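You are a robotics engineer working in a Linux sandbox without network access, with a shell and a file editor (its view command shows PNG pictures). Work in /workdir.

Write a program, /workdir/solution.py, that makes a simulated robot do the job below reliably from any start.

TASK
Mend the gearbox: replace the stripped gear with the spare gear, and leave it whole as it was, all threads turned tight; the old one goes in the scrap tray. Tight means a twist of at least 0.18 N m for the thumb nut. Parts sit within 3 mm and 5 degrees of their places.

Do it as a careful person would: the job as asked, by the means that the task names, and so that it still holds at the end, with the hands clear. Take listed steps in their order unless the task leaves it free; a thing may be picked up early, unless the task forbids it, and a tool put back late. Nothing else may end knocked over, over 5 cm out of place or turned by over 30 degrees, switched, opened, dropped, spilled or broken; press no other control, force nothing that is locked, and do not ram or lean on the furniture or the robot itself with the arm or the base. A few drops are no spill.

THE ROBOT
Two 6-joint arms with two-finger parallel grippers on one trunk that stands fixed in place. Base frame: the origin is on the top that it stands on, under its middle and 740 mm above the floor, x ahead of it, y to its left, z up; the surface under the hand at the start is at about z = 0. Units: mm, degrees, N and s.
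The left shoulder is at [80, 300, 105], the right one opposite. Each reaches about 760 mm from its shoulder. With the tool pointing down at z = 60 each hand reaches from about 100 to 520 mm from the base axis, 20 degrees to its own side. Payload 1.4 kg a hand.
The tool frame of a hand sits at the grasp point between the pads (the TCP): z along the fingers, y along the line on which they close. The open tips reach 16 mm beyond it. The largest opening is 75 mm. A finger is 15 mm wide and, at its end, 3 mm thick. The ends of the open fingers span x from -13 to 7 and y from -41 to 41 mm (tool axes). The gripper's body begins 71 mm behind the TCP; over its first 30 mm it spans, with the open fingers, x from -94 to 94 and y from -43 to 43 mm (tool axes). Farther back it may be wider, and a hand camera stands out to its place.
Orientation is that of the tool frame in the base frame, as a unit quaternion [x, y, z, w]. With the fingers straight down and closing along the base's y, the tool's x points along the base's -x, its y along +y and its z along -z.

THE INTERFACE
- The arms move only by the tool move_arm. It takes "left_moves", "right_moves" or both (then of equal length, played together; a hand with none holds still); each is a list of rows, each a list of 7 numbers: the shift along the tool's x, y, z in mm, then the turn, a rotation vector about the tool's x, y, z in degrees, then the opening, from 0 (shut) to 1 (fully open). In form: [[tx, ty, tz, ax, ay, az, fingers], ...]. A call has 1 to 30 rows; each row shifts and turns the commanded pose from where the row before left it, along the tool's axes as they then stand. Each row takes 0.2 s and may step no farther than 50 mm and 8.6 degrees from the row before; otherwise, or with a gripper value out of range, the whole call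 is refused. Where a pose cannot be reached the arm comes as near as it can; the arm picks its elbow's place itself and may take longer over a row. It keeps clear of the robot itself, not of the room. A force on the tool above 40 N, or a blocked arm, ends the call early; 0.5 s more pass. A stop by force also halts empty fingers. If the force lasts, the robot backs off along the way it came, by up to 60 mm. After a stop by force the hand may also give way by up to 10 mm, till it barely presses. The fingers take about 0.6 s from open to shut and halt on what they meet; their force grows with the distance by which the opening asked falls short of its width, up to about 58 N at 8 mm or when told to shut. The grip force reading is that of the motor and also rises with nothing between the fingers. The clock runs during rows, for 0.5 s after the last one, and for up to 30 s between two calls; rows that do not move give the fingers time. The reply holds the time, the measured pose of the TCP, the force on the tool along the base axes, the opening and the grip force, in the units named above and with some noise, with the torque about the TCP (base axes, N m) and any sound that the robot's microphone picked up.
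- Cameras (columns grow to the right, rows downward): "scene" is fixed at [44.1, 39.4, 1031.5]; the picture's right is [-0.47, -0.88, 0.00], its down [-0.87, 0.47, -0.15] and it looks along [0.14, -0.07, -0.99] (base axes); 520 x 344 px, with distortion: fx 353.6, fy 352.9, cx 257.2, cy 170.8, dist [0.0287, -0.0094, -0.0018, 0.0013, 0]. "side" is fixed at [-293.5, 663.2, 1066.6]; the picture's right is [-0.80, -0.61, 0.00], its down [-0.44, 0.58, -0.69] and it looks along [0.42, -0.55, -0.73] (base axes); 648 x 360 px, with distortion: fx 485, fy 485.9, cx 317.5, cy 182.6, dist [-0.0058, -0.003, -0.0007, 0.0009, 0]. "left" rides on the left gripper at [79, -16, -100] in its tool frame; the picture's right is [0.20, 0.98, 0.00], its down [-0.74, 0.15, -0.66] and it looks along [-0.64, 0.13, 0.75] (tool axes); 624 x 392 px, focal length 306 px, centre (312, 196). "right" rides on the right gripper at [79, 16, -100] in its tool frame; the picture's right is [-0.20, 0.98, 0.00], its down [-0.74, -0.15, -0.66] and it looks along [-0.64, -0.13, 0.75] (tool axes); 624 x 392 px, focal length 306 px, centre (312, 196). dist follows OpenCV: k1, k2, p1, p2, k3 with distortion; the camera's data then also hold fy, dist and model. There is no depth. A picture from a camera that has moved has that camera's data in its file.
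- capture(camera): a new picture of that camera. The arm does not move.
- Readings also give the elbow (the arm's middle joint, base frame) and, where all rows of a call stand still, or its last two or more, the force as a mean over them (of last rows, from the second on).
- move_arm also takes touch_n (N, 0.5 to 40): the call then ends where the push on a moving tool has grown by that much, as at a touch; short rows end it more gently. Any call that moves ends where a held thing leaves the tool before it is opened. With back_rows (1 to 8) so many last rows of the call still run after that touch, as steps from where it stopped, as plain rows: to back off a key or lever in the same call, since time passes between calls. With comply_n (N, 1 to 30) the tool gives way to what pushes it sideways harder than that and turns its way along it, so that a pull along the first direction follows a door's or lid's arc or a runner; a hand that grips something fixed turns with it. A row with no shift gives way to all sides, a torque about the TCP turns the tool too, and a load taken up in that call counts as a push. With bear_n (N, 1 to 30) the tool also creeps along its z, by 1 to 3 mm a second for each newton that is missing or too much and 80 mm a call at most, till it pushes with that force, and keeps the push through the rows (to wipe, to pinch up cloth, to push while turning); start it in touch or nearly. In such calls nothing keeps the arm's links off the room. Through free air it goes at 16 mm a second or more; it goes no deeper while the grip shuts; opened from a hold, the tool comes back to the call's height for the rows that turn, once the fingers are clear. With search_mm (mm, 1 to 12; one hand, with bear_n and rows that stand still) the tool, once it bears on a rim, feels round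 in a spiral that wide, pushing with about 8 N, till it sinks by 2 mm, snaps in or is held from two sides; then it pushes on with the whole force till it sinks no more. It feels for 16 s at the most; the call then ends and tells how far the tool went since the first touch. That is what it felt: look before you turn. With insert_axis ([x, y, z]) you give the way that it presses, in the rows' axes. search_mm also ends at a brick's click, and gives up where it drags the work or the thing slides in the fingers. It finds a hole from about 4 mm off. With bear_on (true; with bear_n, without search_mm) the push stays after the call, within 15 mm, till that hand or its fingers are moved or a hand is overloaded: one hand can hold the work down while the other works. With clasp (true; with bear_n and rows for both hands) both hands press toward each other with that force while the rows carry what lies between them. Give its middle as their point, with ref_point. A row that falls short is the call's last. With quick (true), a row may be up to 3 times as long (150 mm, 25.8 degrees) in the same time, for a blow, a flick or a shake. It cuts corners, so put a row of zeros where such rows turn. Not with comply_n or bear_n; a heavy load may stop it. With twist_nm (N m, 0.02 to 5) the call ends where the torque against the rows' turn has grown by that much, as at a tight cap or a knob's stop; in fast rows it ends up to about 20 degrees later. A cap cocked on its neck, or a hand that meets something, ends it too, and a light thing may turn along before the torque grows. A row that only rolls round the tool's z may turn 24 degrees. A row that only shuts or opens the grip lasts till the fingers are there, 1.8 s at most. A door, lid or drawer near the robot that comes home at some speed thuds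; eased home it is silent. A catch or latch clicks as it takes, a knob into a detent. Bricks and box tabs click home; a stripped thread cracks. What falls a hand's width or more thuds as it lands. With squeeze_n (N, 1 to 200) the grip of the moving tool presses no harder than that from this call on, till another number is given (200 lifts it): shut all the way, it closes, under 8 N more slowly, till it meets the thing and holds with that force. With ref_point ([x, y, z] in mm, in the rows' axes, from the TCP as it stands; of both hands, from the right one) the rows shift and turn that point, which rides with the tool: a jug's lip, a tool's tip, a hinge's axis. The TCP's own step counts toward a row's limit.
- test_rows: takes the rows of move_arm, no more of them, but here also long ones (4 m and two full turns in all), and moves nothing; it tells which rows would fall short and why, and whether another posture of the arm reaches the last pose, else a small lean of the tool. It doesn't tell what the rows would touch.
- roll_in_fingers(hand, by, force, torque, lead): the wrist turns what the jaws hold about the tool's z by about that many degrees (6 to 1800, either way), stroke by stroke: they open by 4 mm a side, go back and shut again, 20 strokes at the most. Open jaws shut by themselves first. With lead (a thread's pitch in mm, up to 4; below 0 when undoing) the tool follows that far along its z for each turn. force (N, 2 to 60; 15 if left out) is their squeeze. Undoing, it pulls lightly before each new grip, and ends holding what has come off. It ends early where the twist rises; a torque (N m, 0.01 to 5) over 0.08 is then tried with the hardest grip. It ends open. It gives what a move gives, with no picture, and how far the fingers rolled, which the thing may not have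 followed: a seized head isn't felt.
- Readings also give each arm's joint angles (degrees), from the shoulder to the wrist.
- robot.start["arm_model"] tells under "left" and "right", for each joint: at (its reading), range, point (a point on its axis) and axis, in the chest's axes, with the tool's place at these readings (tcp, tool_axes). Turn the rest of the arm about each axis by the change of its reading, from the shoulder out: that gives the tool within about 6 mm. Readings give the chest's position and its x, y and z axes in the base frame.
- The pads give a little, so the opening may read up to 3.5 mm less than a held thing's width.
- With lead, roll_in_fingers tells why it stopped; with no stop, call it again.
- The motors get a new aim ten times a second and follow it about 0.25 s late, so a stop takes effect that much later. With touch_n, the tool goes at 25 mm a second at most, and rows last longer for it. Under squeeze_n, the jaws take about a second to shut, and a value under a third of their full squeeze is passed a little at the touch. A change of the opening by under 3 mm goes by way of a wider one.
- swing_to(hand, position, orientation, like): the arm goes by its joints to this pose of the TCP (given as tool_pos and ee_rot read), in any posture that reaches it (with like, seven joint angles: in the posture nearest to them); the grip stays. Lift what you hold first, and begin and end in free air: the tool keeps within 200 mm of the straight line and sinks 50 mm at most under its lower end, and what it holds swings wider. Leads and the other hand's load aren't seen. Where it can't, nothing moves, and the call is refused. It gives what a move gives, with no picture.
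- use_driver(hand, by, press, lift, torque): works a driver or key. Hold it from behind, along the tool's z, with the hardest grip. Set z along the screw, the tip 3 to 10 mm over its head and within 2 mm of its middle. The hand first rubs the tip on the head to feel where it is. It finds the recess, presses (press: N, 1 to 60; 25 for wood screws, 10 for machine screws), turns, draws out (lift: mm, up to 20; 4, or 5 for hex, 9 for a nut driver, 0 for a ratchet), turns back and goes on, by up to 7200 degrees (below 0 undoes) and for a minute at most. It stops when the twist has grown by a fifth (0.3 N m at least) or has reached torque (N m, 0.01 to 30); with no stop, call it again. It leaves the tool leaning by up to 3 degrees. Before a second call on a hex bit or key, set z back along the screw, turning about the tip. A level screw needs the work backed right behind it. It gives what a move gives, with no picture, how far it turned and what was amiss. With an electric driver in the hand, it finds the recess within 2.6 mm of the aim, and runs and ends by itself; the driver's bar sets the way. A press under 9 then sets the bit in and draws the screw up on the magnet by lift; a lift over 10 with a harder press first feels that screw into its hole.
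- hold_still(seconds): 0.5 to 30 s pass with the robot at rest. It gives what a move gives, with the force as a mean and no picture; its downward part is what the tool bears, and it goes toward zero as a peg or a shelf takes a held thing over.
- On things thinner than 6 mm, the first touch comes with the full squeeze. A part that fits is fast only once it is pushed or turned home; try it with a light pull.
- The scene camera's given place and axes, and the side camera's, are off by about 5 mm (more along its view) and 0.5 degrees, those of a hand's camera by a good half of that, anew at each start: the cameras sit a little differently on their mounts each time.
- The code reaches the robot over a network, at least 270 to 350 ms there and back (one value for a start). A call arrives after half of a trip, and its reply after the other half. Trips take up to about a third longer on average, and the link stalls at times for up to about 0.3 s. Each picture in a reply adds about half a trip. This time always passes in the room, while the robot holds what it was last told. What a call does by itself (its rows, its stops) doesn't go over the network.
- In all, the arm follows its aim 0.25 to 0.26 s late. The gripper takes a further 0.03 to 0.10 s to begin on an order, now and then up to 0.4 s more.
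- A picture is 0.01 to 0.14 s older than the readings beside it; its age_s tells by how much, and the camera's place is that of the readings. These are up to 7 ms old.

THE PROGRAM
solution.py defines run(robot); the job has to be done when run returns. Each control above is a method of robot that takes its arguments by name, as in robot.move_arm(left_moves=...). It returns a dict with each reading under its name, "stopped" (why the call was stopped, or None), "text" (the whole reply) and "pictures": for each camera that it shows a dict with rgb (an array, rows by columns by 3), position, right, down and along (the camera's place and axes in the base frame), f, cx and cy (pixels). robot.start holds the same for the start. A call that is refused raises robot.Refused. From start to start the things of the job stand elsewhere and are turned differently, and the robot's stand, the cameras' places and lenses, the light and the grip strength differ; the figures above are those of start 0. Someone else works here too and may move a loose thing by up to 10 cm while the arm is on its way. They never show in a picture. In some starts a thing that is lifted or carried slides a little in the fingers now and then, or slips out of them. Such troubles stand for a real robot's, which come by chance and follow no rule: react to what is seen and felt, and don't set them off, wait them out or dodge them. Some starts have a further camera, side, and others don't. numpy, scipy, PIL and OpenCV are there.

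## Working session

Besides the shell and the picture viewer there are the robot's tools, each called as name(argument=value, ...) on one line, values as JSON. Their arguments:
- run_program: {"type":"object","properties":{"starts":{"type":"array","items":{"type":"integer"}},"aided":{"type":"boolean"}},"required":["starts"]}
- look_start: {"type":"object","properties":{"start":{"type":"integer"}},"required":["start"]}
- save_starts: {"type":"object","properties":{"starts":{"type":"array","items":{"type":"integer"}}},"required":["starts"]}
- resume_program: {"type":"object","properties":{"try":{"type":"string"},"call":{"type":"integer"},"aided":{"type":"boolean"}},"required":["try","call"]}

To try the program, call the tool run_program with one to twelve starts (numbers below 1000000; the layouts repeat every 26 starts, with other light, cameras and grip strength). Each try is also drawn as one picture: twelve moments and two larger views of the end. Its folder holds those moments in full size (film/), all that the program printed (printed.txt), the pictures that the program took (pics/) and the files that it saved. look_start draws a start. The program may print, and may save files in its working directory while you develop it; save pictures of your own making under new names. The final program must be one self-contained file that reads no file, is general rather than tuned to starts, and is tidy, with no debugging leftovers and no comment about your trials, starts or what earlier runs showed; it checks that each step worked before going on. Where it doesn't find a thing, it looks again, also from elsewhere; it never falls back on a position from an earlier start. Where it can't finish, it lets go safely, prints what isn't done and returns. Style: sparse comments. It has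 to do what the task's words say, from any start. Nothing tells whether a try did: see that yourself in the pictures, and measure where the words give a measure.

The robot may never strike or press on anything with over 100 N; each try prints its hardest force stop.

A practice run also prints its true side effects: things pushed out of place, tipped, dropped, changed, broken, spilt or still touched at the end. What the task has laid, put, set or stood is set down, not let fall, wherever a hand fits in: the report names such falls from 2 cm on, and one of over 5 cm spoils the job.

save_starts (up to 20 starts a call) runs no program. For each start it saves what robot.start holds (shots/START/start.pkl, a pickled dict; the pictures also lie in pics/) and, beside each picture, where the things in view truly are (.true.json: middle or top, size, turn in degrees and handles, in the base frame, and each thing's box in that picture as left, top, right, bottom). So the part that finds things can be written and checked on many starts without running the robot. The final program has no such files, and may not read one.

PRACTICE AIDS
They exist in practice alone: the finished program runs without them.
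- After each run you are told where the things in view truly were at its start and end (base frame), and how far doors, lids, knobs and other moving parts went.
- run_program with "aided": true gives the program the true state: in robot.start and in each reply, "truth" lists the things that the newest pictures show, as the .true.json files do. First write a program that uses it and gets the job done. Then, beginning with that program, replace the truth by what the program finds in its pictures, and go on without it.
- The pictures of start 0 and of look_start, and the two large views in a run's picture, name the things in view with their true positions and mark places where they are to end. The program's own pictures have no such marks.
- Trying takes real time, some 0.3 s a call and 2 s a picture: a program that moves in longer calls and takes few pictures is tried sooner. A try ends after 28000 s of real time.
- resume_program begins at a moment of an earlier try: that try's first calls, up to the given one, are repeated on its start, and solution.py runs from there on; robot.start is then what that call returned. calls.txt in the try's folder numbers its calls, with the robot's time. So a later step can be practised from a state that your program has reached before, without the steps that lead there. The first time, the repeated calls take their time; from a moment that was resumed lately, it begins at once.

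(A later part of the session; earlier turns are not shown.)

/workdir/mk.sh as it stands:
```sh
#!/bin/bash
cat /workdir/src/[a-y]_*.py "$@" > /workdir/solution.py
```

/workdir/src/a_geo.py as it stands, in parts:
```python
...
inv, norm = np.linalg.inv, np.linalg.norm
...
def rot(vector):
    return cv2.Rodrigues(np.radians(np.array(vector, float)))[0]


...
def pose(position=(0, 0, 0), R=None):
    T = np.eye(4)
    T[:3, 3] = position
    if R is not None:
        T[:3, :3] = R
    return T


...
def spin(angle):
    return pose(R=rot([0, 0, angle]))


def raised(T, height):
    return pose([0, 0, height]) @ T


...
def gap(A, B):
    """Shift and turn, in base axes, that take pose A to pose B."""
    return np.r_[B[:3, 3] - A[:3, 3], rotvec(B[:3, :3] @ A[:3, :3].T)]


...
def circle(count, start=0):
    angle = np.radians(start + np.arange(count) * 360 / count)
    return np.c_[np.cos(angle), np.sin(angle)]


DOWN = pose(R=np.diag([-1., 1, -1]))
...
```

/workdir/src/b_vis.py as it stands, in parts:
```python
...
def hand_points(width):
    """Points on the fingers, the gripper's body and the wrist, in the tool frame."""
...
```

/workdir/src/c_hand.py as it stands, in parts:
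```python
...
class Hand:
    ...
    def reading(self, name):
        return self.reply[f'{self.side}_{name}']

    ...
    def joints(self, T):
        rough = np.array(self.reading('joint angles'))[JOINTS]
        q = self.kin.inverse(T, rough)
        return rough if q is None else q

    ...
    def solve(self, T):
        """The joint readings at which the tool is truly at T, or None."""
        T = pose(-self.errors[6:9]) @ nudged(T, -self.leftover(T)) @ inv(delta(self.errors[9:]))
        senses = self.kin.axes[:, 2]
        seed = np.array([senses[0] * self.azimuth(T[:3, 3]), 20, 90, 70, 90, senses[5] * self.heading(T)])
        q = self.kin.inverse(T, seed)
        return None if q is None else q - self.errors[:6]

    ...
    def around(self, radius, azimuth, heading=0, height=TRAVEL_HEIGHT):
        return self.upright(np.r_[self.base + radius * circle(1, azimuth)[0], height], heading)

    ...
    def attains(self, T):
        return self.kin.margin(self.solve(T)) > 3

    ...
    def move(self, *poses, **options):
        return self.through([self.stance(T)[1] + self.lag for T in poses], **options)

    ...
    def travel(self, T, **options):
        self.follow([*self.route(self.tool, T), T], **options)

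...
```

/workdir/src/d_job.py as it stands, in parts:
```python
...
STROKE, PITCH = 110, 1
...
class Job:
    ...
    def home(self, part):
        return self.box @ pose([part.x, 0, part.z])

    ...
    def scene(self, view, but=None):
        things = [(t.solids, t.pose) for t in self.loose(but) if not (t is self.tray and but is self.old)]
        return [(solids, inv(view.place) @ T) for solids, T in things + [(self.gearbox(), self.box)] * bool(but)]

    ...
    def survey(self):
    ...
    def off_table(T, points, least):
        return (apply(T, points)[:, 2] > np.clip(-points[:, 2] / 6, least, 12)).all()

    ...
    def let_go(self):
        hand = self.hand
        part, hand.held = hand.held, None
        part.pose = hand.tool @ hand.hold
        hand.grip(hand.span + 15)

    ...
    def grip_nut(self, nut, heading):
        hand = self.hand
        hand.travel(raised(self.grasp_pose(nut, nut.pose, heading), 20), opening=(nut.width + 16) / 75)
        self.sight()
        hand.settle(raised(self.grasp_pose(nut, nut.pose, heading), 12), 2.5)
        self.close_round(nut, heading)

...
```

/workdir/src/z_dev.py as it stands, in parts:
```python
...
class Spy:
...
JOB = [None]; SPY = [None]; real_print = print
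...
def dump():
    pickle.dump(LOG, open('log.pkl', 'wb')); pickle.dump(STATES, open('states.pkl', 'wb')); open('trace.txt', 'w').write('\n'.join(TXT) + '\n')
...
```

run_program(starts=[474,475,476,477,478,479,480,481,482,483,484,485])

```text
start 474: the program ran to its end; ended at 955 s after 542 calls; force stops 0; side effects: none; picture: runs/055_start474/film.png
truly, at the start (base frame, mm): motor pinion middle [380.0, 196.0, 61.0], turned -135.0 degrees; output gear middle [329.0, 146.0, 66.0], turned -135.0 degrees; spare gear middle [140.0, 87.0, 14.0], turned 175.0 degrees; bearing plate middle [349.0, 165.0, 87.0], turned -135.0 degrees; thumb nut middle [400.0, 216.0, 92.0], turned -135.0 degrees; thumb nut middle [298.0, 114.0, 92.0], turned -135.0 degrees; stripped gear middle [356.0, 172.0, 66.0], turned -135.0 degrees; scrap top [420.0, 448.0, 4.0], turned -160.0 degrees; box of circlips middle [362.0, -345.0, 37.0], turned -137.0 degrees; scrap tray middle [420.0, 448.0, 14.0], turned -160.0 degrees; gearbox leaflet middle [599.0, 41.0, 133.0], turned -148.0 degrees
truly, at the end (base frame, mm): motor pinion middle [380.0, 196.0, 61.0], turned -127.0 degrees; output gear middle [329.0, 145.0, 66.0], turned -138.0 degrees; spare gear middle [356.0, 172.0, 66.0], turned -152.0 degrees; bearing plate middle [348.0, 165.0, 87.0], turned -135.0 degrees; thumb nut middle [400.0, 216.0, 91.0], turned 86.0 degrees; thumb nut middle [298.0, 114.0, 91.0], turned 93.0 degrees; stripped gear middle [419.0, 449.0, 18.0], turned -68.0 degrees; scrap top [420.0, 448.0, 4.0], turned -160.0 degrees; box of motor brushes middle [273.0, -446.0, 37.0], turned -132.0 degrees; box of circlips middle [362.0, -345.0, 37.0], turned -137.0 degrees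; scrap tray middle [420.0, 448.0, 14.0], turned -160.0 degrees

start 475: the program ran to its end; ended at 950 s after 504 calls; force stops 0; side effects: none; picture: runs/055_start475/film.png
truly, at the start (base frame, mm): motor pinion middle [280.0, -43.0, 61.0], turned -90.0 degrees; output gear middle [280.0, -114.0, 66.0], turned -90.0 degrees; spare gear middle [174.0, -381.0, 14.0], turned -156.0 degrees; bearing plate middle [280.0, -87.0, 87.0], turned -90.0 degrees; thumb nut middle [280.0, -15.0, 92.0], turned -90.0 degrees; thumb nut middle [280.0, -159.0, 92.0], turned -90.0 degrees; stripped gear middle [280.0, -76.0, 66.0], turned -90.0 degrees; scrap top [197.0, 184.0, 4.0], turned -63.0 degrees; scrap tray middle [197.0, 184.0, 14.0], turned -63.0 degrees; gearbox leaflet middle [585.0, -80.0, 133.0], turned -84.0 degrees; box of circlips middle [650.0, -438.0, 37.0], turned -92.0 degrees; box of motor brushes middle [658.0, -573.0, 37.0], turned -87.0 degrees
truly, at the end (base frame, mm): output gear middle [280.0, -114.0, 66.0], turned -90.0 degrees; spare gear middle [280.0, -76.0, 66.0], turned 171.0 degrees; bearing plate middle [280.0, -87.0, 87.0], turned -90.0 degrees; thumb nut middle [280.0, -15.0, 91.0], turned 106.0 degrees; thumb nut middle [280.0, -159.0, 91.0], turned 85.0 degrees; stripped gear middle [202.0, 194.0, 18.0], turned -19.0 degrees; scrap top [197.0, 184.0, 4.0], turned -63.0 degrees; scrap tray middle [197.0, 184.0, 14.0], turned -63.0 degrees

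start 476: the program ran to its end; ended at 944 s after 520 calls; force stops 0; side effects: none; picture: runs/055_start476/film.png
truly, at the start (base frame, mm): output gear middle [330.0, -114.0, 66.0], turned -90.0 degrees; spare gear middle [277.0, -395.0, 14.0], turned -88.0 degrees; bearing plate middle [330.0, -87.0, 87.0], turned -90.0 degrees; thumb nut middle [330.0, -15.0, 92.0], turned -90.0 degrees; thumb nut middle [330.0, -159.0, 92.0], turned -90.0 degrees; stripped gear middle [330.0, -76.0, 66.0], turned -90.0 degrees; scrap top [276.0, 221.0, 4.0], turned -123.0 degrees; scrap tray middle [276.0, 221.0, 14.0], turned -123.0 degrees; gearbox leaflet middle [550.0, 42.0, 133.0], turned -92.0 degrees; box of circlips middle [700.0, -438.0, 37.0], turned -92.0 degrees; box of motor brushes middle [708.0, -573.0, 37.0], turned -87.0 degrees
truly, at the end (base frame, mm): output gear middle [330.0, -114.0, 66.0], turned -90.0 degrees; spare gear middle [330.0, -76.0, 66.0], turned -63.0 degrees; bearing plate middle [330.0, -87.0, 87.0], turned -90.0 degrees; thumb nut middle [330.0, -15.0, 91.0], turned 116.0 degrees; thumb nut middle [330.0, -159.0, 91.0], turned 86.0 degrees; stripped gear middle [279.0, 229.0, 18.0], turned -23.0 degrees; scrap top [276.0, 221.0, 4.0], turned -123.0 degrees; scrap tray middle [276.0, 221.0, 14.0], turned -123.0 degrees

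start 477: the program ran to its end; ended at 898 s after 511 calls; force stops 0; side effects: none; picture: runs/055_start477/film.png
truly, at the start (base frame, mm): motor pinion middle [309.0, 125.0, 61.0], turned -135.0 degrees; output gear middle [259.0, 75.0, 66.0], turned -135.0 degrees; spare gear middle [400.0, 180.0, 14.0], turned -44.0 degrees; bearing plate middle [278.0, 94.0, 87.0], turned -135.0 degrees; thumb nut middle [329.0, 145.0, 92.0], turned -135.0 degrees; thumb nut middle [227.0, 43.0, 92.0], turned -135.0 degrees; stripped gear middle [285.0, 102.0, 66.0], turned -135.0 degrees; scrap top [469.0, 311.0, 4.0], turned -148.0 degrees; scrap tray middle [469.0, 311.0, 14.0], turned -148.0 degrees; box of circlips middle [292.0, -415.0, 37.0], turned -137.0 degrees; gearbox leaflet middle [516.0, -29.0, 133.0], turned -154.0 degrees
truly, at the end (base frame, mm): motor pinion middle [309.0, 125.0, 61.0], turned -139.0 degrees; output gear middle [259.0, 75.0, 66.0], turned -137.0 degrees; spare gear middle [286.0, 102.0, 66.0], turned -23.0 degrees; bearing plate middle [278.0, 94.0, 87.0], turned -135.0 degrees; thumb nut middle [329.0, 145.0, 91.0], turned 112.0 degrees; thumb nut middle [227.0, 43.0, 91.0], turned 106.0 degrees; stripped gear middle [469.0, 311.0, 18.0], turned -90.0 degrees; scrap top [469.0, 311.0, 4.0], turned -148.0 degrees; box of motor brushes middle [202.0, -517.0, 37.0], turned -132.0 degrees; box of circlips middle [292.0, -415.0, 37.0], turned -137.0 degrees; scrap tray middle [469.0, 311.0, 14.0], turned -148.0 degrees

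start 478: the program ran to its end; ended at 881 s after 511 calls; force stops 0; side effects: none; picture: runs/055_start478/film.png
truly, at the start (base frame, mm): output gear middle [259.0, 75.0, 66.0], turned -135.0 degrees; spare gear middle [259.0, -58.0, 14.0], turned 159.0 degrees; bearing plate middle [278.0, 94.0, 87.0], turned -135.0 degrees; thumb nut middle [329.0, 145.0, 92.0], turned -135.0 degrees; thumb nut middle [227.0, 43.0, 92.0], turned -135.0 degrees; stripped gear middle [285.0, 102.0, 66.0], turned -135.0 degrees; scrap top [428.0, 224.0, 4.0], turned 153.0 degrees; scrap tray middle [428.0, 224.0, 14.0], turned 153.0 degrees; box of circlips middle [292.0, -415.0, 37.0], turned -137.0 degrees; box of motor brushes middle [202.0, -517.0, 37.0], turned -132.0 degrees; gearbox leaflet middle [554.0, -50.0, 133.0], turned -126.0 degrees
truly, at the end (base frame, mm): motor pinion middle [309.0, 125.0, 61.0], turned -140.0 degrees; output gear middle [259.0, 75.0, 66.0], turned -138.0 degrees; spare gear middle [286.0, 102.0, 66.0], turned 155.0 degrees; bearing plate middle [278.0, 94.0, 87.0], turned -135.0 degrees; thumb nut middle [329.0, 145.0, 91.0], turned 111.0 degrees; thumb nut middle [227.0, 43.0, 91.0], turned 126.0 degrees; stripped gear middle [429.0, 222.0, 18.0], turned -105.0 degrees; scrap top [428.0, 224.0, 4.0], turned 153.0 degrees; box of motor brushes middle [202.0, -517.0, 37.0], turned -132.0 degrees; box of circlips middle [292.0, -415.0, 37.0], turned -137.0 degrees; scrap tray middle [428.0, 224.0, 14.0], turned 153.0 degrees

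start 479: the program ran to its end; ended at 888 s after 517 calls; force stops 0; side effects: none; picture: runs/055_start479/film.png
truly, at the start (base frame, mm): motor pinion middle [330.0, -193.0, 61.0], turned -90.0 degrees; output gear middle [330.0, -264.0, 66.0], turned -90.0 degrees; spare gear middle [272.0, -370.0, 14.0], turned -169.0 degrees; bearing plate middle [330.0, -237.0, 87.0], turned -90.0 degrees; thumb nut middle [330.0, -165.0, 92.0], turned -90.0 degrees; thumb nut middle [330.0, -309.0, 92.0], turned -90.0 degrees; stripped gear middle [330.0, -226.0, 66.0], turned -90.0 degrees; scrap top [179.0, -71.0, 4.0], turned -59.0 degrees; gearbox leaflet middle [546.0, -207.0, 133.0], turned -95.0 degrees; cross screwdriver middle [440.0, 599.0, 101.0], turned -90.0 degrees; scrap tray middle [179.0, -71.0, 14.0], turned -59.0 degrees; tool block middle [440.0, 640.0, 35.0], turned -90.0 degrees; electric cross screwdriver middle [439.0, 682.0, 159.0], turned -90.0 degrees; box of circlips middle [700.0, -588.0, 37.0], turned -92.0 degrees
truly, at the end (base frame, mm): motor pinion middle [330.0, -193.0, 61.0], turned -83.0 degrees; output gear middle [330.0, -264.0, 66.0], turned -90.0 degrees; spare gear middle [330.0, -226.0, 66.0], turned -95.0 degrees; bearing plate middle [330.0, -237.0, 87.0], turned -90.0 degrees; thumb nut middle [330.0, -165.0, 91.0], turned 132.0 degrees; thumb nut middle [330.0, -309.0, 91.0], turned 133.0 degrees; stripped gear middle [177.0, -70.0, 18.0], turned -28.0 degrees; scrap top [179.0, -71.0, 4.0], turned -59.0 degrees; cross screwdriver middle [440.0, 599.0, 101.0], turned -90.0 degrees; scrap tray middle [179.0, -71.0, 14.0], turned -59.0 degrees; tool block middle [440.0, 640.0, 35.0], turned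 -90.0 degrees; electric cross screwdriver middle [439.0, 682.0, 159.0], turned -90.0 degrees

start 480: the program ran to its end; ended at 938 s after 515 calls; force stops 0; side effects: none; picture: runs/055_start480/film.png
truly, at the start (base frame, mm): motor pinion middle [330.0, -43.0, 61.0], turned -90.0 degrees; output gear middle [330.0, -114.0, 66.0], turned -90.0 degrees; spare gear middle [218.0, -222.0, 14.0], turned 74.0 degrees; bearing plate middle [330.0, -87.0, 87.0], turned -90.0 degrees; thumb nut middle [330.0, -15.0, 92.0], turned -90.0 degrees; thumb nut middle [330.0, -159.0, 92.0], turned -90.0 degrees; stripped gear middle [330.0, -76.0, 66.0], turned -90.0 degrees; scrap top [361.0, 195.0, 4.0], turned -75.0 degrees; scrap tray middle [361.0, 195.0, 14.0], turned -75.0 degrees; gearbox leaflet middle [533.0, -133.0, 133.0], turned -82.0 degrees; box of circlips middle [700.0, -438.0, 37.0], turned -92.0 degrees; box of motor brushes middle [708.0, -573.0, 37.0], turned -87.0 degrees
truly, at the end (base frame, mm): output gear middle [330.0, -114.0, 66.0], turned -90.0 degrees; spare gear middle [330.0, -76.0, 66.0], turned 89.0 degrees; bearing plate middle [330.0, -87.0, 87.0], turned -90.0 degrees; thumb nut middle [330.0, -15.0, 91.0], turned 112.0 degrees; thumb nut middle [330.0, -159.0, 91.0], turned 116.0 degrees; stripped gear middle [369.0, 206.0, 18.0], turned -32.0 degrees; scrap top [362.0, 196.0, 4.0], turned -75.0 degrees; scrap tray middle [362.0, 196.0, 14.0], turned -75.0 degrees

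start 481: the program ran to its end; ended at 969 s after 548 calls; force stops 0; side effects: none; picture: runs/055_start481/film.png
truly, at the start (base frame, mm): motor pinion middle [299.0, -115.0, 61.0], turned -45.0 degrees; output gear middle [349.0, -166.0, 66.0], turned -45.0 degrees; spare gear middle [159.0, -163.0, 14.0], turned -133.0 degrees; bearing plate middle [330.0, -146.0, 87.0], turned -45.0 degrees; thumb nut middle [279.0, -95.0, 92.0], turned -45.0 degrees; thumb nut middle [381.0, -197.0, 92.0], turned -45.0 degrees; stripped gear middle [323.0, -139.0, 66.0], turned -45.0 degrees; scrap top [170.0, -1.0, 4.0], turned -53.0 degrees; gearbox leaflet middle [482.0, 96.0, 133.0], turned -40.0 degrees; scrap tray middle [170.0, -1.0, 14.0], turned -53.0 degrees
truly, at the end (base frame, mm): motor pinion middle [299.0, -115.0, 61.0], turned -53.0 degrees; output gear middle [350.0, -165.0, 66.0], turned -44.0 degrees; spare gear middle [323.0, -139.0, 66.0], turned -172.0 degrees; bearing plate middle [330.0, -146.0, 87.0], turned -45.0 degrees; thumb nut middle [279.0, -95.0, 91.0], turned -152.0 degrees; thumb nut middle [381.0, -197.0, 91.0], turned -149.0 degrees; stripped gear middle [170.0, 0.0, 18.0], turned -21.0 degrees; scrap top [170.0, -1.0, 4.0], turned -53.0 degrees; cross screwdriver middle [-183.0, 522.0, 101.0], turned -45.0 degrees; tool block middle [-212.0, 552.0, 35.0], turned -45.0 degrees; electric cross screwdriver middle [-243.0, 581.0, 159.0], turned -45.0 degrees; way bar (green end pushed in: it drives in; red: o middle [-246.0, 577.0, 108.0], slid to 5.0 (shut -5.0, open 5.0); scrap tray middle [170.0, -1.0, 14.0], turned -53.0 degrees
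truly, parts that move: way bar (green end pushed in: it drives in; red: o slides from -5 (shut) to 5 (open) mm: 5 at the start, 5 to 5 on the way, 5 at the end

start 482: the program ran to its end; ended at 922 s after 546 calls; force stops 0; side effects: none; picture: runs/055_start482/film.png
truly, at the start (base frame, mm): motor pinion middle [380.0, 196.0, 61.0], turned -135.0 degrees; output gear middle [329.0, 146.0, 66.0], turned -135.0 degrees; spare gear middle [184.0, -40.0, 14.0], turned 8.0 degrees; bearing plate middle [349.0, 165.0, 87.0], turned -135.0 degrees; thumb nut middle [400.0, 216.0, 92.0], turned -135.0 degrees; thumb nut middle [298.0, 114.0, 92.0], turned -135.0 degrees; stripped gear middle [356.0, 172.0, 66.0], turned -135.0 degrees; scrap top [549.0, 260.0, 4.0], turned -173.0 degrees; box of circlips middle [362.0, -345.0, 37.0], turned -137.0 degrees; box of motor brushes middle [273.0, -446.0, 37.0], turned -132.0 degrees; scrap tray middle [549.0, 260.0, 14.0], turned -173.0 degrees; gearbox leaflet middle [567.0, -43.0, 133.0], turned -134.0 degrees
truly, at the end (base frame, mm): motor pinion middle [380.0, 196.0, 61.0], turned -135.0 degrees; output gear middle [329.0, 146.0, 66.0], turned -135.0 degrees; spare gear middle [356.0, 172.0, 66.0], turned 46.0 degrees; bearing plate middle [348.0, 165.0, 87.0], turned -135.0 degrees; thumb nut middle [400.0, 216.0, 91.0], turned 82.0 degrees; thumb nut middle [298.0, 114.0, 91.0], turned 90.0 degrees; stripped gear middle [553.0, 259.0, 18.0], turned -96.0 degrees; scrap top [549.0, 260.0, 4.0], turned -173.0 degrees; box of motor brushes middle [273.0, -446.0, 37.0], turned -132.0 degrees; box of circlips middle [362.0, -345.0, 37.0], turned -137.0 degrees
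the spare gear is no longer where it was seen; trying again

start 483: the program ran to its end; ended at 891 s after 494 calls; force stops 0; side effects: none; picture: runs/055_start483/film.png
truly, at the start (base frame, mm): motor pinion middle [380.0, 196.0, 61.0], turned -135.0 degrees; output gear middle [329.0, 146.0, 66.0], turned -135.0 degrees; spare gear middle [133.0, 124.0, 14.0], turned -135.0 degrees; bearing plate middle [349.0, 165.0, 87.0], turned -135.0 degrees; thumb nut middle [400.0, 216.0, 92.0], turned -135.0 degrees; thumb nut middle [298.0, 114.0, 92.0], turned -135.0 degrees; stripped gear middle [356.0, 172.0, 66.0], turned -135.0 degrees; scrap top [495.0, 341.0, 4.0], turned -15.0 degrees; box of circlips middle [362.0, -345.0, 37.0], turned -137.0 degrees; scrap tray middle [495.0, 341.0, 14.0], turned -15.0 degrees; box of motor brushes middle [273.0, -446.0, 37.0], turned -132.0 degrees; gearbox leaflet middle [540.0, -10.0, 133.0], turned -131.0 degrees
truly, at the end (base frame, mm): motor pinion middle [380.0, 196.0, 61.0], turned -125.0 degrees; output gear middle [329.0, 146.0, 66.0], turned -132.0 degrees; spare gear middle [356.0, 172.0, 66.0], turned -46.0 degrees; bearing plate middle [349.0, 165.0, 87.0], turned -135.0 degrees; thumb nut middle [400.0, 216.0, 91.0], turned 82.0 degrees; thumb nut middle [298.0, 114.0, 91.0], turned 86.0 degrees; stripped gear middle [495.0, 342.0, 18.0], turned -85.0 degrees; scrap top [495.0, 341.0, 4.0], turned -15.0 degrees; box of motor brushes middle [273.0, -446.0, 37.0], turned -132.0 degrees; box of circlips middle [362.0, -345.0, 37.0], turned -137.0 degrees; scrap tray middle [495.0, 341.0, 14.0], turned -15.0 degrees

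start 484: the program ran to its end; ended at 852 s after 501 calls; force stops 0; side effects: none; picture: runs/055_start484/film.png
truly, at the start (base frame, mm): output gear middle [259.0, 75.0, 66.0], turned -135.0 degrees; spare gear middle [199.0, 149.0, 14.0], turned 127.0 degrees; bearing plate middle [278.0, 94.0, 87.0], turned -135.0 degrees; thumb nut middle [329.0, 145.0, 92.0], turned -135.0 degrees; thumb nut middle [227.0, 43.0, 92.0], turned -135.0 degrees; stripped gear middle [285.0, 102.0, 66.0], turned -135.0 degrees; scrap top [332.0, 321.0, 4.0], turned -106.0 degrees; scrap tray middle [332.0, 321.0, 14.0], turned -106.0 degrees; box of circlips middle [292.0, -415.0, 37.0], turned -137.0 degrees; box of motor brushes middle [202.0, -517.0, 37.0], turned -132.0 degrees; gearbox leaflet middle [519.0, 13.0, 133.0], turned -125.0 degrees
truly, at the end (base frame, mm): motor pinion middle [309.0, 125.0, 61.0], turned -141.0 degrees; output gear middle [259.0, 75.0, 66.0], turned -141.0 degrees; spare gear middle [286.0, 102.0, 66.0], turned -146.0 degrees; bearing plate middle [278.0, 94.0, 87.0], turned -135.0 degrees; thumb nut middle [329.0, 145.0, 91.0], turned 101.0 degrees; thumb nut middle [227.0, 43.0, 91.0], turned 107.0 degrees; stripped gear middle [334.0, 324.0, 18.0], turned -86.0 degrees; scrap top [332.0, 321.0, 4.0], turned -106.0 degrees; box of motor brushes middle [202.0, -517.0, 37.0], turned -132.0 degrees; box of circlips middle [292.0, -415.0, 37.0], turned -137.0 degrees; scrap tray middle [332.0, 321.0, 14.0], turned -106.0 degrees

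start 485: the program ran to its end; ended at 899 s after 541 calls; force stops 0; side effects: none; picture: runs/055_start485/film.png
truly, at the start (base frame, mm): motor pinion middle [299.0, -186.0, 61.0], turned -45.0 degrees; output gear middle [349.0, -236.0, 66.0], turned -45.0 degrees; spare gear middle [252.0, -463.0, 14.0], turned 101.0 degrees; bearing plate middle [330.0, -217.0, 87.0], turned -45.0 degrees; thumb nut middle [279.0, -166.0, 92.0], turned -45.0 degrees; thumb nut middle [381.0, -268.0, 92.0], turned -45.0 degrees; stripped gear middle [323.0, -210.0, 66.0], turned -45.0 degrees; scrap top [165.0, -100.0, 4.0], turned -128.0 degrees; gearbox leaflet middle [437.0, 28.0, 133.0], turned -54.0 degrees; scrap tray middle [165.0, -100.0, 14.0], turned -128.0 degrees
truly, at the end (base frame, mm): motor pinion middle [299.0, -186.0, 61.0], turned -46.0 degrees; output gear middle [350.0, -236.0, 66.0], turned -48.0 degrees; spare gear middle [323.0, -209.0, 66.0], turned -162.0 degrees; bearing plate middle [330.0, -217.0, 87.0], turned -45.0 degrees; thumb nut middle [279.0, -166.0, 91.0], turned -133.0 degrees; thumb nut middle [381.0, -268.0, 91.0], turned 90.0 degrees; stripped gear middle [163.0, -99.0, 18.0], turned -28.0 degrees; scrap top [164.0, -100.0, 4.0], turned -128.0 degrees; cross screwdriver middle [-183.0, 452.0, 101.0], turned -45.0 degrees; tool block middle [-212.0, 481.0, 35.0], turned -45.0 degrees; scrap tray middle [164.0, -100.0, 14.0], turned -128.0 degrees
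```

run_program(starts=[486,487,488,489,490,491,492,493,494,495,496,497])

```text
start 486: the program ran to its end; ended at 919 s after 526 calls; force stops 0; side effects: none; picture: runs/056_start486/film.png
truly, at the start (base frame, mm): motor pinion middle [380.0, 196.0, 61.0], turned -135.0 degrees; output gear middle [329.0, 146.0, 66.0], turned -135.0 degrees; spare gear middle [245.0, 4.0, 14.0], turned 32.0 degrees; bearing plate middle [349.0, 165.0, 87.0], turned -135.0 degrees; thumb nut middle [400.0, 216.0, 92.0], turned -135.0 degrees; thumb nut middle [298.0, 114.0, 92.0], turned -135.0 degrees; stripped gear middle [356.0, 172.0, 66.0], turned -135.0 degrees; scrap top [449.0, 378.0, 4.0], turned -98.0 degrees; scrap tray middle [449.0, 378.0, 14.0], turned -98.0 degrees; box of circlips middle [362.0, -345.0, 37.0], turned -137.0 degrees; gearbox leaflet middle [513.0, -3.0, 133.0], turned -137.0 degrees; box of motor brushes middle [273.0, -446.0, 37.0], turned -132.0 degrees
truly, at the end (base frame, mm): motor pinion middle [380.0, 196.0, 61.0], turned -137.0 degrees; output gear middle [329.0, 146.0, 66.0], turned -135.0 degrees; spare gear middle [356.0, 172.0, 66.0], turned 117.0 degrees; bearing plate middle [349.0, 165.0, 87.0], turned -135.0 degrees; thumb nut middle [400.0, 216.0, 91.0], turned 91.0 degrees; thumb nut middle [298.0, 114.0, 91.0], turned 94.0 degrees; stripped gear middle [453.0, 380.0, 18.0], turned -79.0 degrees; scrap top [449.0, 378.0, 4.0], turned -98.0 degrees; box of motor brushes middle [273.0, -446.0, 37.0], turned -132.0 degrees; box of circlips middle [362.0, -345.0, 37.0], turned -137.0 degrees; scrap tray middle [449.0, 378.0, 14.0], turned -98.0 degrees

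start 487: the program ran to its end; ended at 1194 s after 689 calls; force stops 0; side effects: none; picture: runs/056_start487/film.png
truly, at the start (base frame, mm): motor pinion middle [330.0, -193.0, 61.0], turned -90.0 degrees; output gear middle [330.0, -264.0, 66.0], turned -90.0 degrees; spare gear middle [414.0, -256.0, 14.0], turned -7.0 degrees; bearing plate middle [330.0, -237.0, 87.0], turned -90.0 degrees; thumb nut middle [330.0, -165.0, 92.0], turned -90.0 degrees; thumb nut middle [330.0, -309.0, 92.0], turned -90.0 degrees; stripped gear middle [330.0, -226.0, 66.0], turned -90.0 degrees; scrap top [177.0, -84.0, 4.0], turned -94.0 degrees; gearbox leaflet middle [562.0, -233.0, 133.0], turned -90.0 degrees; scrap tray middle [177.0, -84.0, 14.0], turned -94.0 degrees; tool block middle [440.0, 640.0, 35.0], turned -90.0 degrees; track roller middle [325.0, 685.0, 12.0], turned -90.0 degrees; track roller middle [260.0, 680.0, 12.0], turned -90.0 degrees; box of circlips middle [700.0, -588.0, 37.0], turned -92.0 degrees
truly, at the end (base frame, mm): motor pinion middle [330.0, -193.0, 61.0], turned -90.0 degrees; output gear middle [330.0, -264.0, 66.0], turned -90.0 degrees; spare gear middle [414.0, -256.0, 14.0], turned -7.0 degrees; bearing plate middle [330.0, -237.0, 87.0], turned -90.0 degrees; thumb nut middle [336.0, -88.0, 7.0], turned -175.0 degrees; thumb nut middle [134.0, -306.0, 7.0], turned -157.0 degrees; stripped gear middle [330.0, -226.0, 66.0], turned -90.0 degrees; scrap top [177.0, -84.0, 4.0], turned -94.0 degrees; track roller middle [260.0, 680.0, 12.0], turned -90.0 degrees; track roller middle [325.0, 685.0, 12.0], turned -90.0 degrees; scrap tray middle [177.0, -84.0, 14.0], turned -94.0 degrees; idler wheel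 middle [275.0, 760.0, 10.0], turned -90.0 degrees; tool block middle [440.0, 640.0, 35.0], turned -90.0 degrees
the thumb nut slipped out of the fingers; trying again
the thumb nut lies where the fingers do not get at it; trying again
the thumb nut lies where the fingers do not get at it; trying again
the thumb nut lies where the fingers do not get at it; trying again
the thumb nut lies where the fingers do not get at it; trying again
the thumb nut lies where the fingers do not get at it; trying again
the thumb nut lies where the fingers do not get at it; trying again
the thumb nut lies where the fingers do not get at it; trying again
the thumb nut lies where the fingers do not get at it; trying again
the thumb nut lies where the fingers do not get at it; trying again
the thumb nut lies where the fingers do not get at it; trying again
the thumb nut lies where the fingers do not get at it; giving up
Stopped: the thumb nut could not be handled. Not done: take off a thumb nut, lift off the bearing plate, scrap the stripped gear, fit the spare gear, put the bearing plate back, tighten a thumb nut, tighten a thumb nut.

start 488: the program ran to its end; ended at 890 s after 485 calls; force stops 0; side effects: none; picture: runs/056_start488/film.png
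truly, at the start (base frame, mm): motor pinion middle [330.0, -43.0, 61.0], turned -90.0 degrees; output gear middle [330.0, -114.0, 66.0], turned -90.0 degrees; spare gear middle [291.0, -277.0, 14.0], turned 115.0 degrees; bearing plate middle [330.0, -87.0, 87.0], turned -90.0 degrees; thumb nut middle [330.0, -15.0, 92.0], turned -90.0 degrees; thumb nut middle [330.0, -159.0, 92.0], turned -90.0 degrees; stripped gear middle [330.0, -76.0, 66.0], turned -90.0 degrees; scrap top [333.0, 186.0, 4.0], turned -102.0 degrees; scrap tray middle [333.0, 186.0, 14.0], turned -102.0 degrees; gearbox leaflet middle [568.0, 38.0, 133.0], turned -95.0 degrees; box of circlips middle [700.0, -438.0, 37.0], turned -92.0 degrees; box of motor brushes middle [708.0, -573.0, 37.0], turned -87.0 degrees
truly, at the end (base frame, mm): output gear middle [330.0, -114.0, 66.0], turned -90.0 degrees; spare gear middle [330.0, -76.0, 66.0], turned 114.0 degrees; bearing plate middle [330.0, -87.0, 87.0], turned -90.0 degrees; thumb nut middle [330.0, -15.0, 91.0], turned 100.0 degrees; thumb nut middle [330.0, -159.0, 91.0], turned 115.0 degrees; stripped gear middle [339.0, 195.0, 18.0], turned -31.0 degrees; scrap top [334.0, 188.0, 4.0], turned -102.0 degrees; scrap tray middle [334.0, 188.0, 14.0], turned -102.0 degrees

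start 489: the program ran to its end; ended at 929 s after 536 calls; force stops 0; side effects: none; picture: runs/056_start489/film.png
truly, at the start (base frame, mm): motor pinion middle [380.0, 196.0, 61.0], turned -135.0 degrees; output gear middle [329.0, 146.0, 66.0], turned -135.0 degrees; spare gear middle [311.0, -20.0, 14.0], turned 19.0 degrees; bearing plate middle [349.0, 165.0, 87.0], turned -135.0 degrees; thumb nut middle [400.0, 216.0, 92.0], turned -135.0 degrees; thumb nut middle [298.0, 114.0, 92.0], turned -135.0 degrees; stripped gear middle [356.0, 172.0, 66.0], turned -135.0 degrees; scrap top [477.0, 365.0, 4.0], turned 50.0 degrees; scrap tray middle [477.0, 365.0, 14.0], turned 50.0 degrees; box of circlips middle [362.0, -345.0, 37.0], turned -137.0 degrees; box of motor brushes middle [273.0, -446.0, 37.0], turned -132.0 degrees; gearbox leaflet middle [600.0, 17.0, 133.0], turned -144.0 degrees
truly, at the end (base frame, mm): motor pinion middle [380.0, 196.0, 61.0], turned -141.0 degrees; output gear middle [329.0, 145.0, 66.0], turned -141.0 degrees; spare gear middle [356.0, 172.0, 66.0], turned 86.0 degrees; bearing plate middle [349.0, 165.0, 87.0], turned -135.0 degrees; thumb nut middle [400.0, 216.0, 91.0], turned 88.0 degrees; thumb nut middle [298.0, 114.0, 91.0], turned 91.0 degrees; stripped gear middle [476.0, 364.0, 18.0], turned -84.0 degrees; scrap top [477.0, 365.0, 4.0], turned 50.0 degrees; box of motor brushes middle [273.0, -446.0, 37.0], turned -132.0 degrees; box of circlips middle [362.0, -345.0, 37.0], turned -137.0 degrees; scrap tray middle [477.0, 365.0, 14.0], turned 50.0 degrees

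start 490: the program ran to its end; ended at 946 s after 529 calls; force stops 0; side effects: none; picture: runs/056_start490/film.png
truly, at the start (base frame, mm): motor pinion middle [380.0, 196.0, 61.0], turned -135.0 degrees; output gear middle [329.0, 146.0, 66.0], turned -135.0 degrees; spare gear middle [40.0, 118.0, 14.0], turned -109.0 degrees; bearing plate middle [349.0, 165.0, 87.0], turned -135.0 degrees; thumb nut middle [400.0, 216.0, 92.0], turned -135.0 degrees; thumb nut middle [298.0, 114.0, 92.0], turned -135.0 degrees; stripped gear middle [356.0, 172.0, 66.0], turned -135.0 degrees; scrap top [484.0, 282.0, 4.0], turned -36.0 degrees; scrap tray middle [484.0, 282.0, 14.0], turned -36.0 degrees; box of circlips middle [362.0, -345.0, 37.0], turned -137.0 degrees; box of motor brushes middle [273.0, -446.0, 37.0], turned -132.0 degrees; gearbox leaflet middle [596.0, 31.0, 133.0], turned -138.0 degrees
truly, at the end (base frame, mm): motor pinion middle [380.0, 196.0, 61.0], turned -141.0 degrees; output gear middle [329.0, 145.0, 66.0], turned -141.0 degrees; spare gear middle [356.0, 172.0, 66.0], turned -122.0 degrees; bearing plate middle [349.0, 165.0, 87.0], turned -135.0 degrees; thumb nut middle [400.0, 216.0, 91.0], turned 83.0 degrees; thumb nut middle [298.0, 114.0, 91.0], turned 85.0 degrees; stripped gear middle [485.0, 282.0, 18.0], turned -92.0 degrees; scrap top [484.0, 282.0, 4.0], turned -36.0 degrees; box of motor brushes middle [273.0, -446.0, 37.0], turned -132.0 degrees; box of circlips middle [362.0, -345.0, 37.0], turned -137.0 degrees; scrap tray middle [484.0, 282.0, 14.0], turned -36.0 degrees

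start 491: the program ran to its end; ended at 1059 s after 581 calls; force stops 0; side effects: none; picture: runs/056_start491/film.png
truly, at the start (base frame, mm): output gear middle [280.0, -114.0, 66.0], turned -90.0 degrees; spare gear middle [229.0, -389.0, 14.0], turned -134.0 degrees; bearing plate middle [280.0, -87.0, 87.0], turned -90.0 degrees; thumb nut middle [280.0, -15.0, 92.0], turned -90.0 degrees; thumb nut middle [280.0, -159.0, 92.0], turned -90.0 degrees; stripped gear middle [280.0, -76.0, 66.0], turned -90.0 degrees; scrap top [293.0, 200.0, 4.0], turned -104.0 degrees; scrap tray middle [293.0, 200.0, 14.0], turned -104.0 degrees; box of circlips middle [650.0, -438.0, 37.0], turned -92.0 degrees; gearbox leaflet middle [559.0, 13.0, 133.0], turned -102.0 degrees; box of motor brushes middle [658.0, -573.0, 37.0], turned -87.0 degrees
truly, at the end (base frame, mm): output gear middle [280.0, -114.0, 66.0], turned -85.0 degrees; spare gear middle [280.0, -76.0, 66.0], turned -98.0 degrees; bearing plate middle [280.0, -87.0, 87.0], turned -90.0 degrees; thumb nut middle [280.0, -15.0, 91.0], turned -88.0 degrees; thumb nut middle [280.0, -159.0, 91.0], turned 108.0 degrees; stripped gear middle [296.0, 210.0, 18.0], turned -26.0 degrees; scrap top [294.0, 202.0, 4.0], turned -104.0 degrees; scrap tray middle [294.0, 202.0, 14.0], turned -104.0 degrees
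the right arm does not get to [213. -69. 124.]; trying again
the right arm does not get to [283. -42. 140.]; trying again
the right arm does not get to [283. -42. 140.]; trying again
the right arm does not get to [283. -42. 140.]; trying again
the right arm does not get to [283. -42. 140.]; trying again
the right arm does not get to [283. -42. 140.]; trying again

start 492: the program ran to its end; ended at 1100 s after 649 calls; force stops 0; side effects: none; picture: runs/056_start492/film.png
truly, at the start (base frame, mm): motor pinion middle [280.0, -43.0, 61.0], turned -90.0 degrees; output gear middle [280.0, -114.0, 66.0], turned -90.0 degrees; spare gear middle [273.0, -277.0, 14.0], turned 140.0 degrees; bearing plate middle [280.0, -87.0, 87.0], turned -90.0 degrees; thumb nut middle [280.0, -15.0, 92.0], turned -90.0 degrees; thumb nut middle [280.0, -159.0, 92.0], turned -90.0 degrees; stripped gear middle [280.0, -76.0, 66.0], turned -90.0 degrees; scrap top [375.0, 194.0, 4.0], turned -67.0 degrees; scrap tray middle [375.0, 194.0, 14.0], turned -67.0 degrees; gearbox leaflet middle [618.0, -113.0, 133.0], turned -90.0 degrees; box of circlips middle [650.0, -438.0, 37.0], turned -92.0 degrees; box of motor brushes middle [658.0, -573.0, 37.0], turned -87.0 degrees
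truly, at the end (base frame, mm): output gear middle [280.0, -114.0, 66.0], turned -91.0 degrees; spare gear middle [280.0, -76.0, 66.0], turned 144.0 degrees; bearing plate middle [280.0, -87.0, 87.0], turned -90.0 degrees; thumb nut middle [280.0, -15.0, 91.0], turned 75.0 degrees; thumb nut middle [280.0, -159.0, 91.0], turned 171.0 degrees; stripped gear middle [383.0, 203.0, 18.0], turned -34.0 degrees; scrap top [376.0, 196.0, 4.0], turned -67.0 degrees; scrap tray middle [376.0, 196.0, 14.0], turned -67.0 degrees
the thumb nut slipped out of the fingers; trying again
the thumb nut is no longer where it was seen; trying again
the thumb nut is no longer where it was seen; trying again

start 493: the program ran to its end; ended at 891 s after 502 calls; force stops 0; side effects: none; picture: runs/056_start493/film.png
truly, at the start (base frame, mm): motor pinion middle [299.0, -115.0, 61.0], turned -45.0 degrees; output gear middle [349.0, -166.0, 66.0], turned -45.0 degrees; spare gear middle [195.0, -342.0, 14.0], turned -116.0 degrees; bearing plate middle [330.0, -146.0, 87.0], turned -45.0 degrees; thumb nut middle [279.0, -95.0, 92.0], turned -45.0 degrees; thumb nut middle [381.0, -197.0, 92.0], turned -45.0 degrees; stripped gear middle [323.0, -139.0, 66.0], turned -45.0 degrees; scrap top [169.0, -10.0, 4.0], turned -21.0 degrees; gearbox leaflet middle [441.0, 31.0, 133.0], turned -55.0 degrees; scrap tray middle [169.0, -10.0, 14.0], turned -21.0 degrees
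truly, at the end (base frame, mm): motor pinion middle [299.0, -115.0, 61.0], turned -42.0 degrees; output gear middle [350.0, -165.0, 66.0], turned -42.0 degrees; spare gear middle [323.0, -139.0, 66.0], turned 28.0 degrees; bearing plate middle [330.0, -146.0, 87.0], turned -45.0 degrees; thumb nut middle [279.0, -95.0, 91.0], turned -3.0 degrees; thumb nut middle [381.0, -197.0, 91.0], turned -142.0 degrees; stripped gear middle [169.0, -9.0, 18.0], turned -20.0 degrees; scrap top [168.0, -10.0, 4.0], turned -21.0 degrees; cross screwdriver middle [-183.0, 522.0, 101.0], turned -45.0 degrees; tool block middle [-212.0, 552.0, 35.0], turned -45.0 degrees; electric cross screwdriver middle [-243.0, 581.0, 159.0], turned -45.0 degrees; scrap tray middle [168.0, -10.0, 14.0], turned -21.0 degrees; track roller middle [-325.0, 502.0, 12.0], turned -45.0 degrees

start 494: the program ran to its end; ended at 927 s after 523 calls; force stops 0; side effects: none; picture: runs/056_start494/film.png
truly, at the start (base frame, mm): output gear middle [280.0, -164.0, 66.0], turned -90.0 degrees; spare gear middle [268.0, -291.0, 14.0], turned 103.0 degrees; bearing plate middle [280.0, -137.0, 87.0], turned -90.0 degrees; thumb nut middle [280.0, -65.0, 92.0], turned -90.0 degrees; thumb nut middle [280.0, -209.0, 92.0], turned -90.0 degrees; stripped gear middle [280.0, -126.0, 66.0], turned -90.0 degrees; scrap top [145.0, 133.0, 4.0], turned -123.0 degrees; gearbox leaflet middle [520.0, -37.0, 133.0], turned -83.0 degrees; scrap tray middle [145.0, 133.0, 14.0], turned -123.0 degrees; box of circlips middle [650.0, -488.0, 37.0], turned -92.0 degrees; box of motor brushes middle [658.0, -623.0, 37.0], turned -87.0 degrees
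truly, at the end (base frame, mm): output gear middle [280.0, -164.0, 66.0], turned -96.0 degrees; spare gear middle [280.0, -126.0, 66.0], turned 135.0 degrees; bearing plate middle [280.0, -137.0, 87.0], turned -90.0 degrees; thumb nut middle [280.0, -65.0, 91.0], turned 121.0 degrees; thumb nut middle [280.0, -209.0, 91.0], turned 116.0 degrees; stripped gear middle [145.0, 130.0, 18.0], turned -13.0 degrees; scrap top [145.0, 133.0, 4.0], turned -123.0 degrees; scrap tray middle [145.0, 133.0, 14.0], turned -123.0 degrees

start 495: the program ran to its end; ended at 938 s after 518 calls; force stops 0; side effects: none; picture: runs/056_start495/film.png
truly, at the start (base frame, mm): motor pinion middle [299.0, -115.0, 61.0], turned -45.0 degrees; output gear middle [349.0, -166.0, 66.0], turned -45.0 degrees; spare gear middle [352.0, -379.0, 14.0], turned -124.0 degrees; bearing plate middle [330.0, -146.0, 87.0], turned -45.0 degrees; thumb nut middle [279.0, -95.0, 92.0], turned -45.0 degrees; thumb nut middle [381.0, -197.0, 92.0], turned -45.0 degrees; stripped gear middle [323.0, -139.0, 66.0], turned -45.0 degrees; scrap top [161.0, -19.0, 4.0], turned -104.0 degrees; gearbox leaflet middle [485.0, 14.0, 133.0], turned -48.0 degrees; scrap tray middle [161.0, -19.0, 14.0], turned -104.0 degrees
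truly, at the end (base frame, mm): motor pinion middle [299.0, -115.0, 61.0], turned -44.0 degrees; output gear middle [349.0, -166.0, 66.0], turned -45.0 degrees; spare gear middle [323.0, -139.0, 66.0], turned -47.0 degrees; bearing plate middle [330.0, -146.0, 87.0], turned -45.0 degrees; thumb nut middle [279.0, -95.0, 91.0], turned -136.0 degrees; thumb nut middle [381.0, -197.0, 91.0], turned -171.0 degrees; stripped gear middle [159.0, -16.0, 18.0], turned -19.0 degrees; scrap top [161.0, -19.0, 4.0], turned -104.0 degrees; scrap tray middle [161.0, -19.0, 14.0], turned -104.0 degrees

start 496: the program ran to its end; ended at 921 s after 566 calls; force stops 0; side effects: none; picture: runs/056_start496/film.png
truly, at the start (base frame, mm): motor pinion middle [380.0, 196.0, 61.0], turned -135.0 degrees; output gear middle [329.0, 146.0, 66.0], turned -135.0 degrees; spare gear middle [163.0, 73.0, 14.0], turned 96.0 degrees; bearing plate middle [349.0, 165.0, 87.0], turned -135.0 degrees; thumb nut middle [400.0, 216.0, 92.0], turned -135.0 degrees; thumb nut middle [298.0, 114.0, 92.0], turned -135.0 degrees; stripped gear middle [356.0, 172.0, 66.0], turned -135.0 degrees; scrap top [540.0, 256.0, 4.0], turned -117.0 degrees; box of circlips middle [362.0, -345.0, 37.0], turned -137.0 degrees; box of motor brushes middle [273.0, -446.0, 37.0], turned -132.0 degrees; scrap tray middle [540.0, 256.0, 14.0], turned -117.0 degrees; gearbox leaflet middle [552.0, -19.0, 133.0], turned -128.0 degrees
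truly, at the end (base frame, mm): motor pinion middle [380.0, 196.0, 61.0], turned -138.0 degrees; output gear middle [330.0, 145.0, 66.0], turned -136.0 degrees; spare gear middle [356.0, 172.0, 66.0], turned 129.0 degrees; bearing plate middle [349.0, 165.0, 87.0], turned -135.0 degrees; thumb nut middle [400.0, 216.0, 91.0], turned 87.0 degrees; thumb nut middle [298.0, 114.0, 91.0], turned 116.0 degrees; stripped gear middle [542.0, 254.0, 18.0], turned -100.0 degrees; scrap top [540.0, 256.0, 4.0], turned -117.0 degrees; box of motor brushes middle [273.0, -446.0, 37.0], turned -132.0 degrees; box of circlips middle [362.0, -345.0, 37.0], turned -137.0 degrees

start 497: the program ran to its end; ended at 905 s after 503 calls; force stops 0; side effects: none; picture: runs/056_start497/film.png
truly, at the start (base frame, mm): motor pinion middle [380.0, 196.0, 61.0], turned -135.0 degrees; output gear middle [329.0, 146.0, 66.0], turned -135.0 degrees; spare gear middle [257.0, 362.0, 14.0], turned 164.0 degrees; bearing plate middle [349.0, 165.0, 87.0], turned -135.0 degrees; thumb nut middle [400.0, 216.0, 92.0], turned -135.0 degrees; thumb nut middle [298.0, 114.0, 92.0], turned -135.0 degrees; stripped gear middle [356.0, 172.0, 66.0], turned -135.0 degrees; scrap top [487.0, 332.0, 4.0], turned 121.0 degrees; scrap tray middle [487.0, 332.0, 14.0], turned 121.0 degrees; box of circlips middle [362.0, -345.0, 37.0], turned -137.0 degrees; box of motor brushes middle [273.0, -446.0, 37.0], turned -132.0 degrees; gearbox leaflet middle [621.0, 69.0, 133.0], turned -121.0 degrees
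truly, at the end (base frame, mm): motor pinion middle [380.0, 196.0, 61.0], turned -135.0 degrees; output gear middle [329.0, 146.0, 66.0], turned -134.0 degrees; spare gear middle [356.0, 172.0, 66.0], turned 115.0 degrees; bearing plate middle [349.0, 165.0, 87.0], turned -135.0 degrees; thumb nut middle [400.0, 216.0, 91.0], turned 86.0 degrees; thumb nut middle [298.0, 114.0, 91.0], turned 94.0 degrees; stripped gear middle [488.0, 335.0, 18.0], turned -90.0 degrees; scrap top [487.0, 332.0, 4.0], turned 121.0 degrees; box of motor brushes middle [273.0, -446.0, 37.0], turned -132.0 degrees; box of circlips middle [362.0, -345.0, 37.0], turned -137.0 degrees; scrap tray middle [487.0, 332.0, 14.0], turned 121.0 degrees
```

```bash
cd /workdir; ls runs/056_start487/pics/*right.png | xargs -n1 basename | tr '\n' ' ' | cut -c1-300; echo; grep -v "move_arm$\|capture$\|test_rows$" runs/056_start491/calls.txt | cut -c1-260 | head -20; ls runs/056_start491/film; ls runs/056_start491/pics/*.png | xargs -n1 basename | sed 's/.png//;s/_right//' | tr '\n' ' '; python - <<'E'
import cv2, numpy as np, glob
f=sorted(glob.glob('/workdir/runs/056_start487/pics/*right.png')); s=sorted(glob.glob('/workdir/runs/056_start487/pics/*scene.png'))
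ims=[cv2.imread(n) for n in (s[-1], f[-1], f[-2], f[-3])]
out=np.zeros((784,1248,3),np.uint8)
for k,i in enumerate(ims): out[k//2*392:k//2*392+i.shape[0], k%2*624:k%2*624+i.shape[1]]=i[:392,:624]
cv2.imwrite('/workdir/v/a.png',cv2.resize(out,None,fx=.8,fy=.8,interpolation=cv2.INTER_AREA))
E
```

```text
000_right.png 011_right.png 013_right.png 016_right.png 019_right.png 023_right.png 027_right.png 106_right.png 120_right.png 122_right.png 191_right.png 193_right.png 196_right.png 202_right.png 204_right.png 209_right.png 211_right.png 213_right.png 215_right.png 216_right.png 242_right.png 244_ri

00_0s.png
01_39s.png
02_70s.png
03_127s.png
04_176s.png
05_250s.png
06_345s.png
07_477s.png
08_631s.png
09_778s.png
10_909s.png
11_1059s.png
000_left 000 000_scene 000_side 007_scene 008_side 011 013 016 019 020_scene 021_side 024 028_scene 029_side 036 040 043 081 088_scene 089_side 093 159 173 177 247 260 262 268 273 276 287 290 292 298 305 308 316 319 322 326 329 336 338 340 343 376 378 381 383 388 392 394 397 402 415 417 420 422 429 432 434 436 439 526 528 531 536 539 544 546 550 552 633 
```

View /workdir/v/a.png

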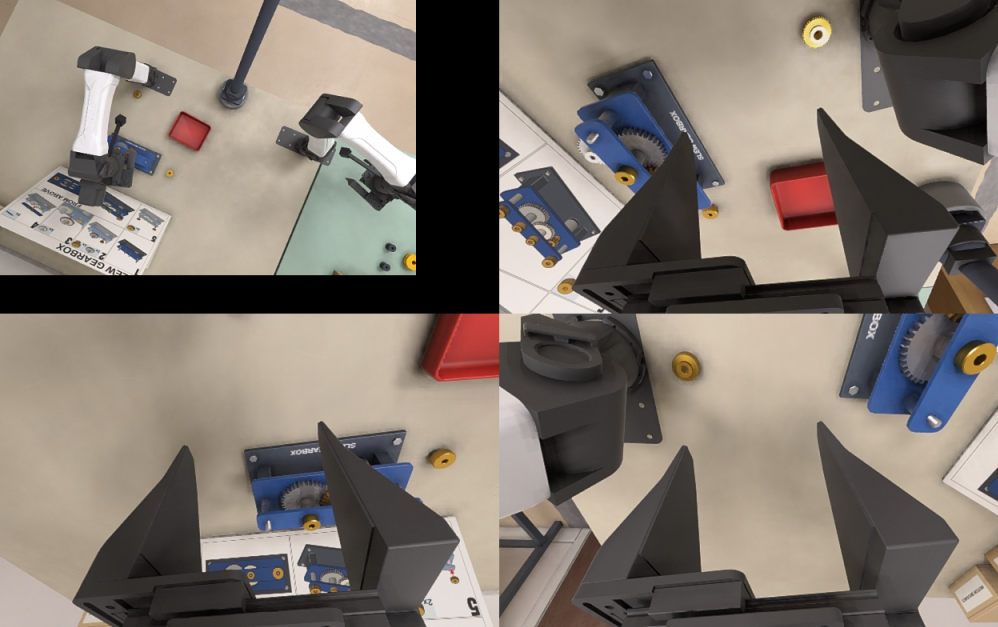

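```bash
cd /workdir && cat > src/zz_probe.py <<'E'


def run(robot):
    robot = SPY[0] = Spy(robot); job = JOB[0] = Job(robot)
    try:
        job.survey()
        for p in job.things:
            if p.fitted: p.pose = job.home(p)
        hand = job.hand
        try: job.grip_nut(job.nuts[0], -STROKE); job.let_go(); hand.move(raised(hand.tool, 30))
        except Trouble as t:
            real_print(t, hand.errors[:6], hand.lag, hand.reading('joint angles'), [l for l in hand.reply['text'].split('\n') if 'reach' in l])
        hand.travel(hand.around(150, 0))
        points = hand_points(0)
        for radius in (55, 74):
          for lean in (35, 45, 55, 65):
            line = f'r{radius} lean{lean}'
            for side in (-40, 0, 40):
                line += f' | {side} '
                for roll in range(-120, 121, 30):
                    R = rot([*(lean * circle(1, 90 + side)[0]), 0]) @ (spin(roll + side) @ DOWN)[:3, :3]
                    T = pose([60 + radius, -300, 8], R) @ pose([0, 0, -14])
                    if not job.off_table(T, points, 1): line += 't'; continue
                    if not hand.attains(T): line += '-'; continue
                    aims = [hand.solve(E) for E in (T @ pose([0, 0, -60]), T)]
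                    if aims[0] is None: line += '?'; continue
                    way = [hand.command, *map(hand.kin.forward, (*np.linspace(hand.joints(hand.command), aims[0], 3)[1:], aims[1]))]
                    rows = [[*np.round(gap(pose(), inv(A) @ B), 1).tolist(), 0] for A, B in zip(way, way[1:])]
                    line += 'O' if 'every row' in robot.test_rows(right_moves=rows)['text'] else 'x'
            real_print(line)
    finally: dump()
E
./mk.sh src/z_dev.py src/zz_probe.py
```

```text
(no output)
```

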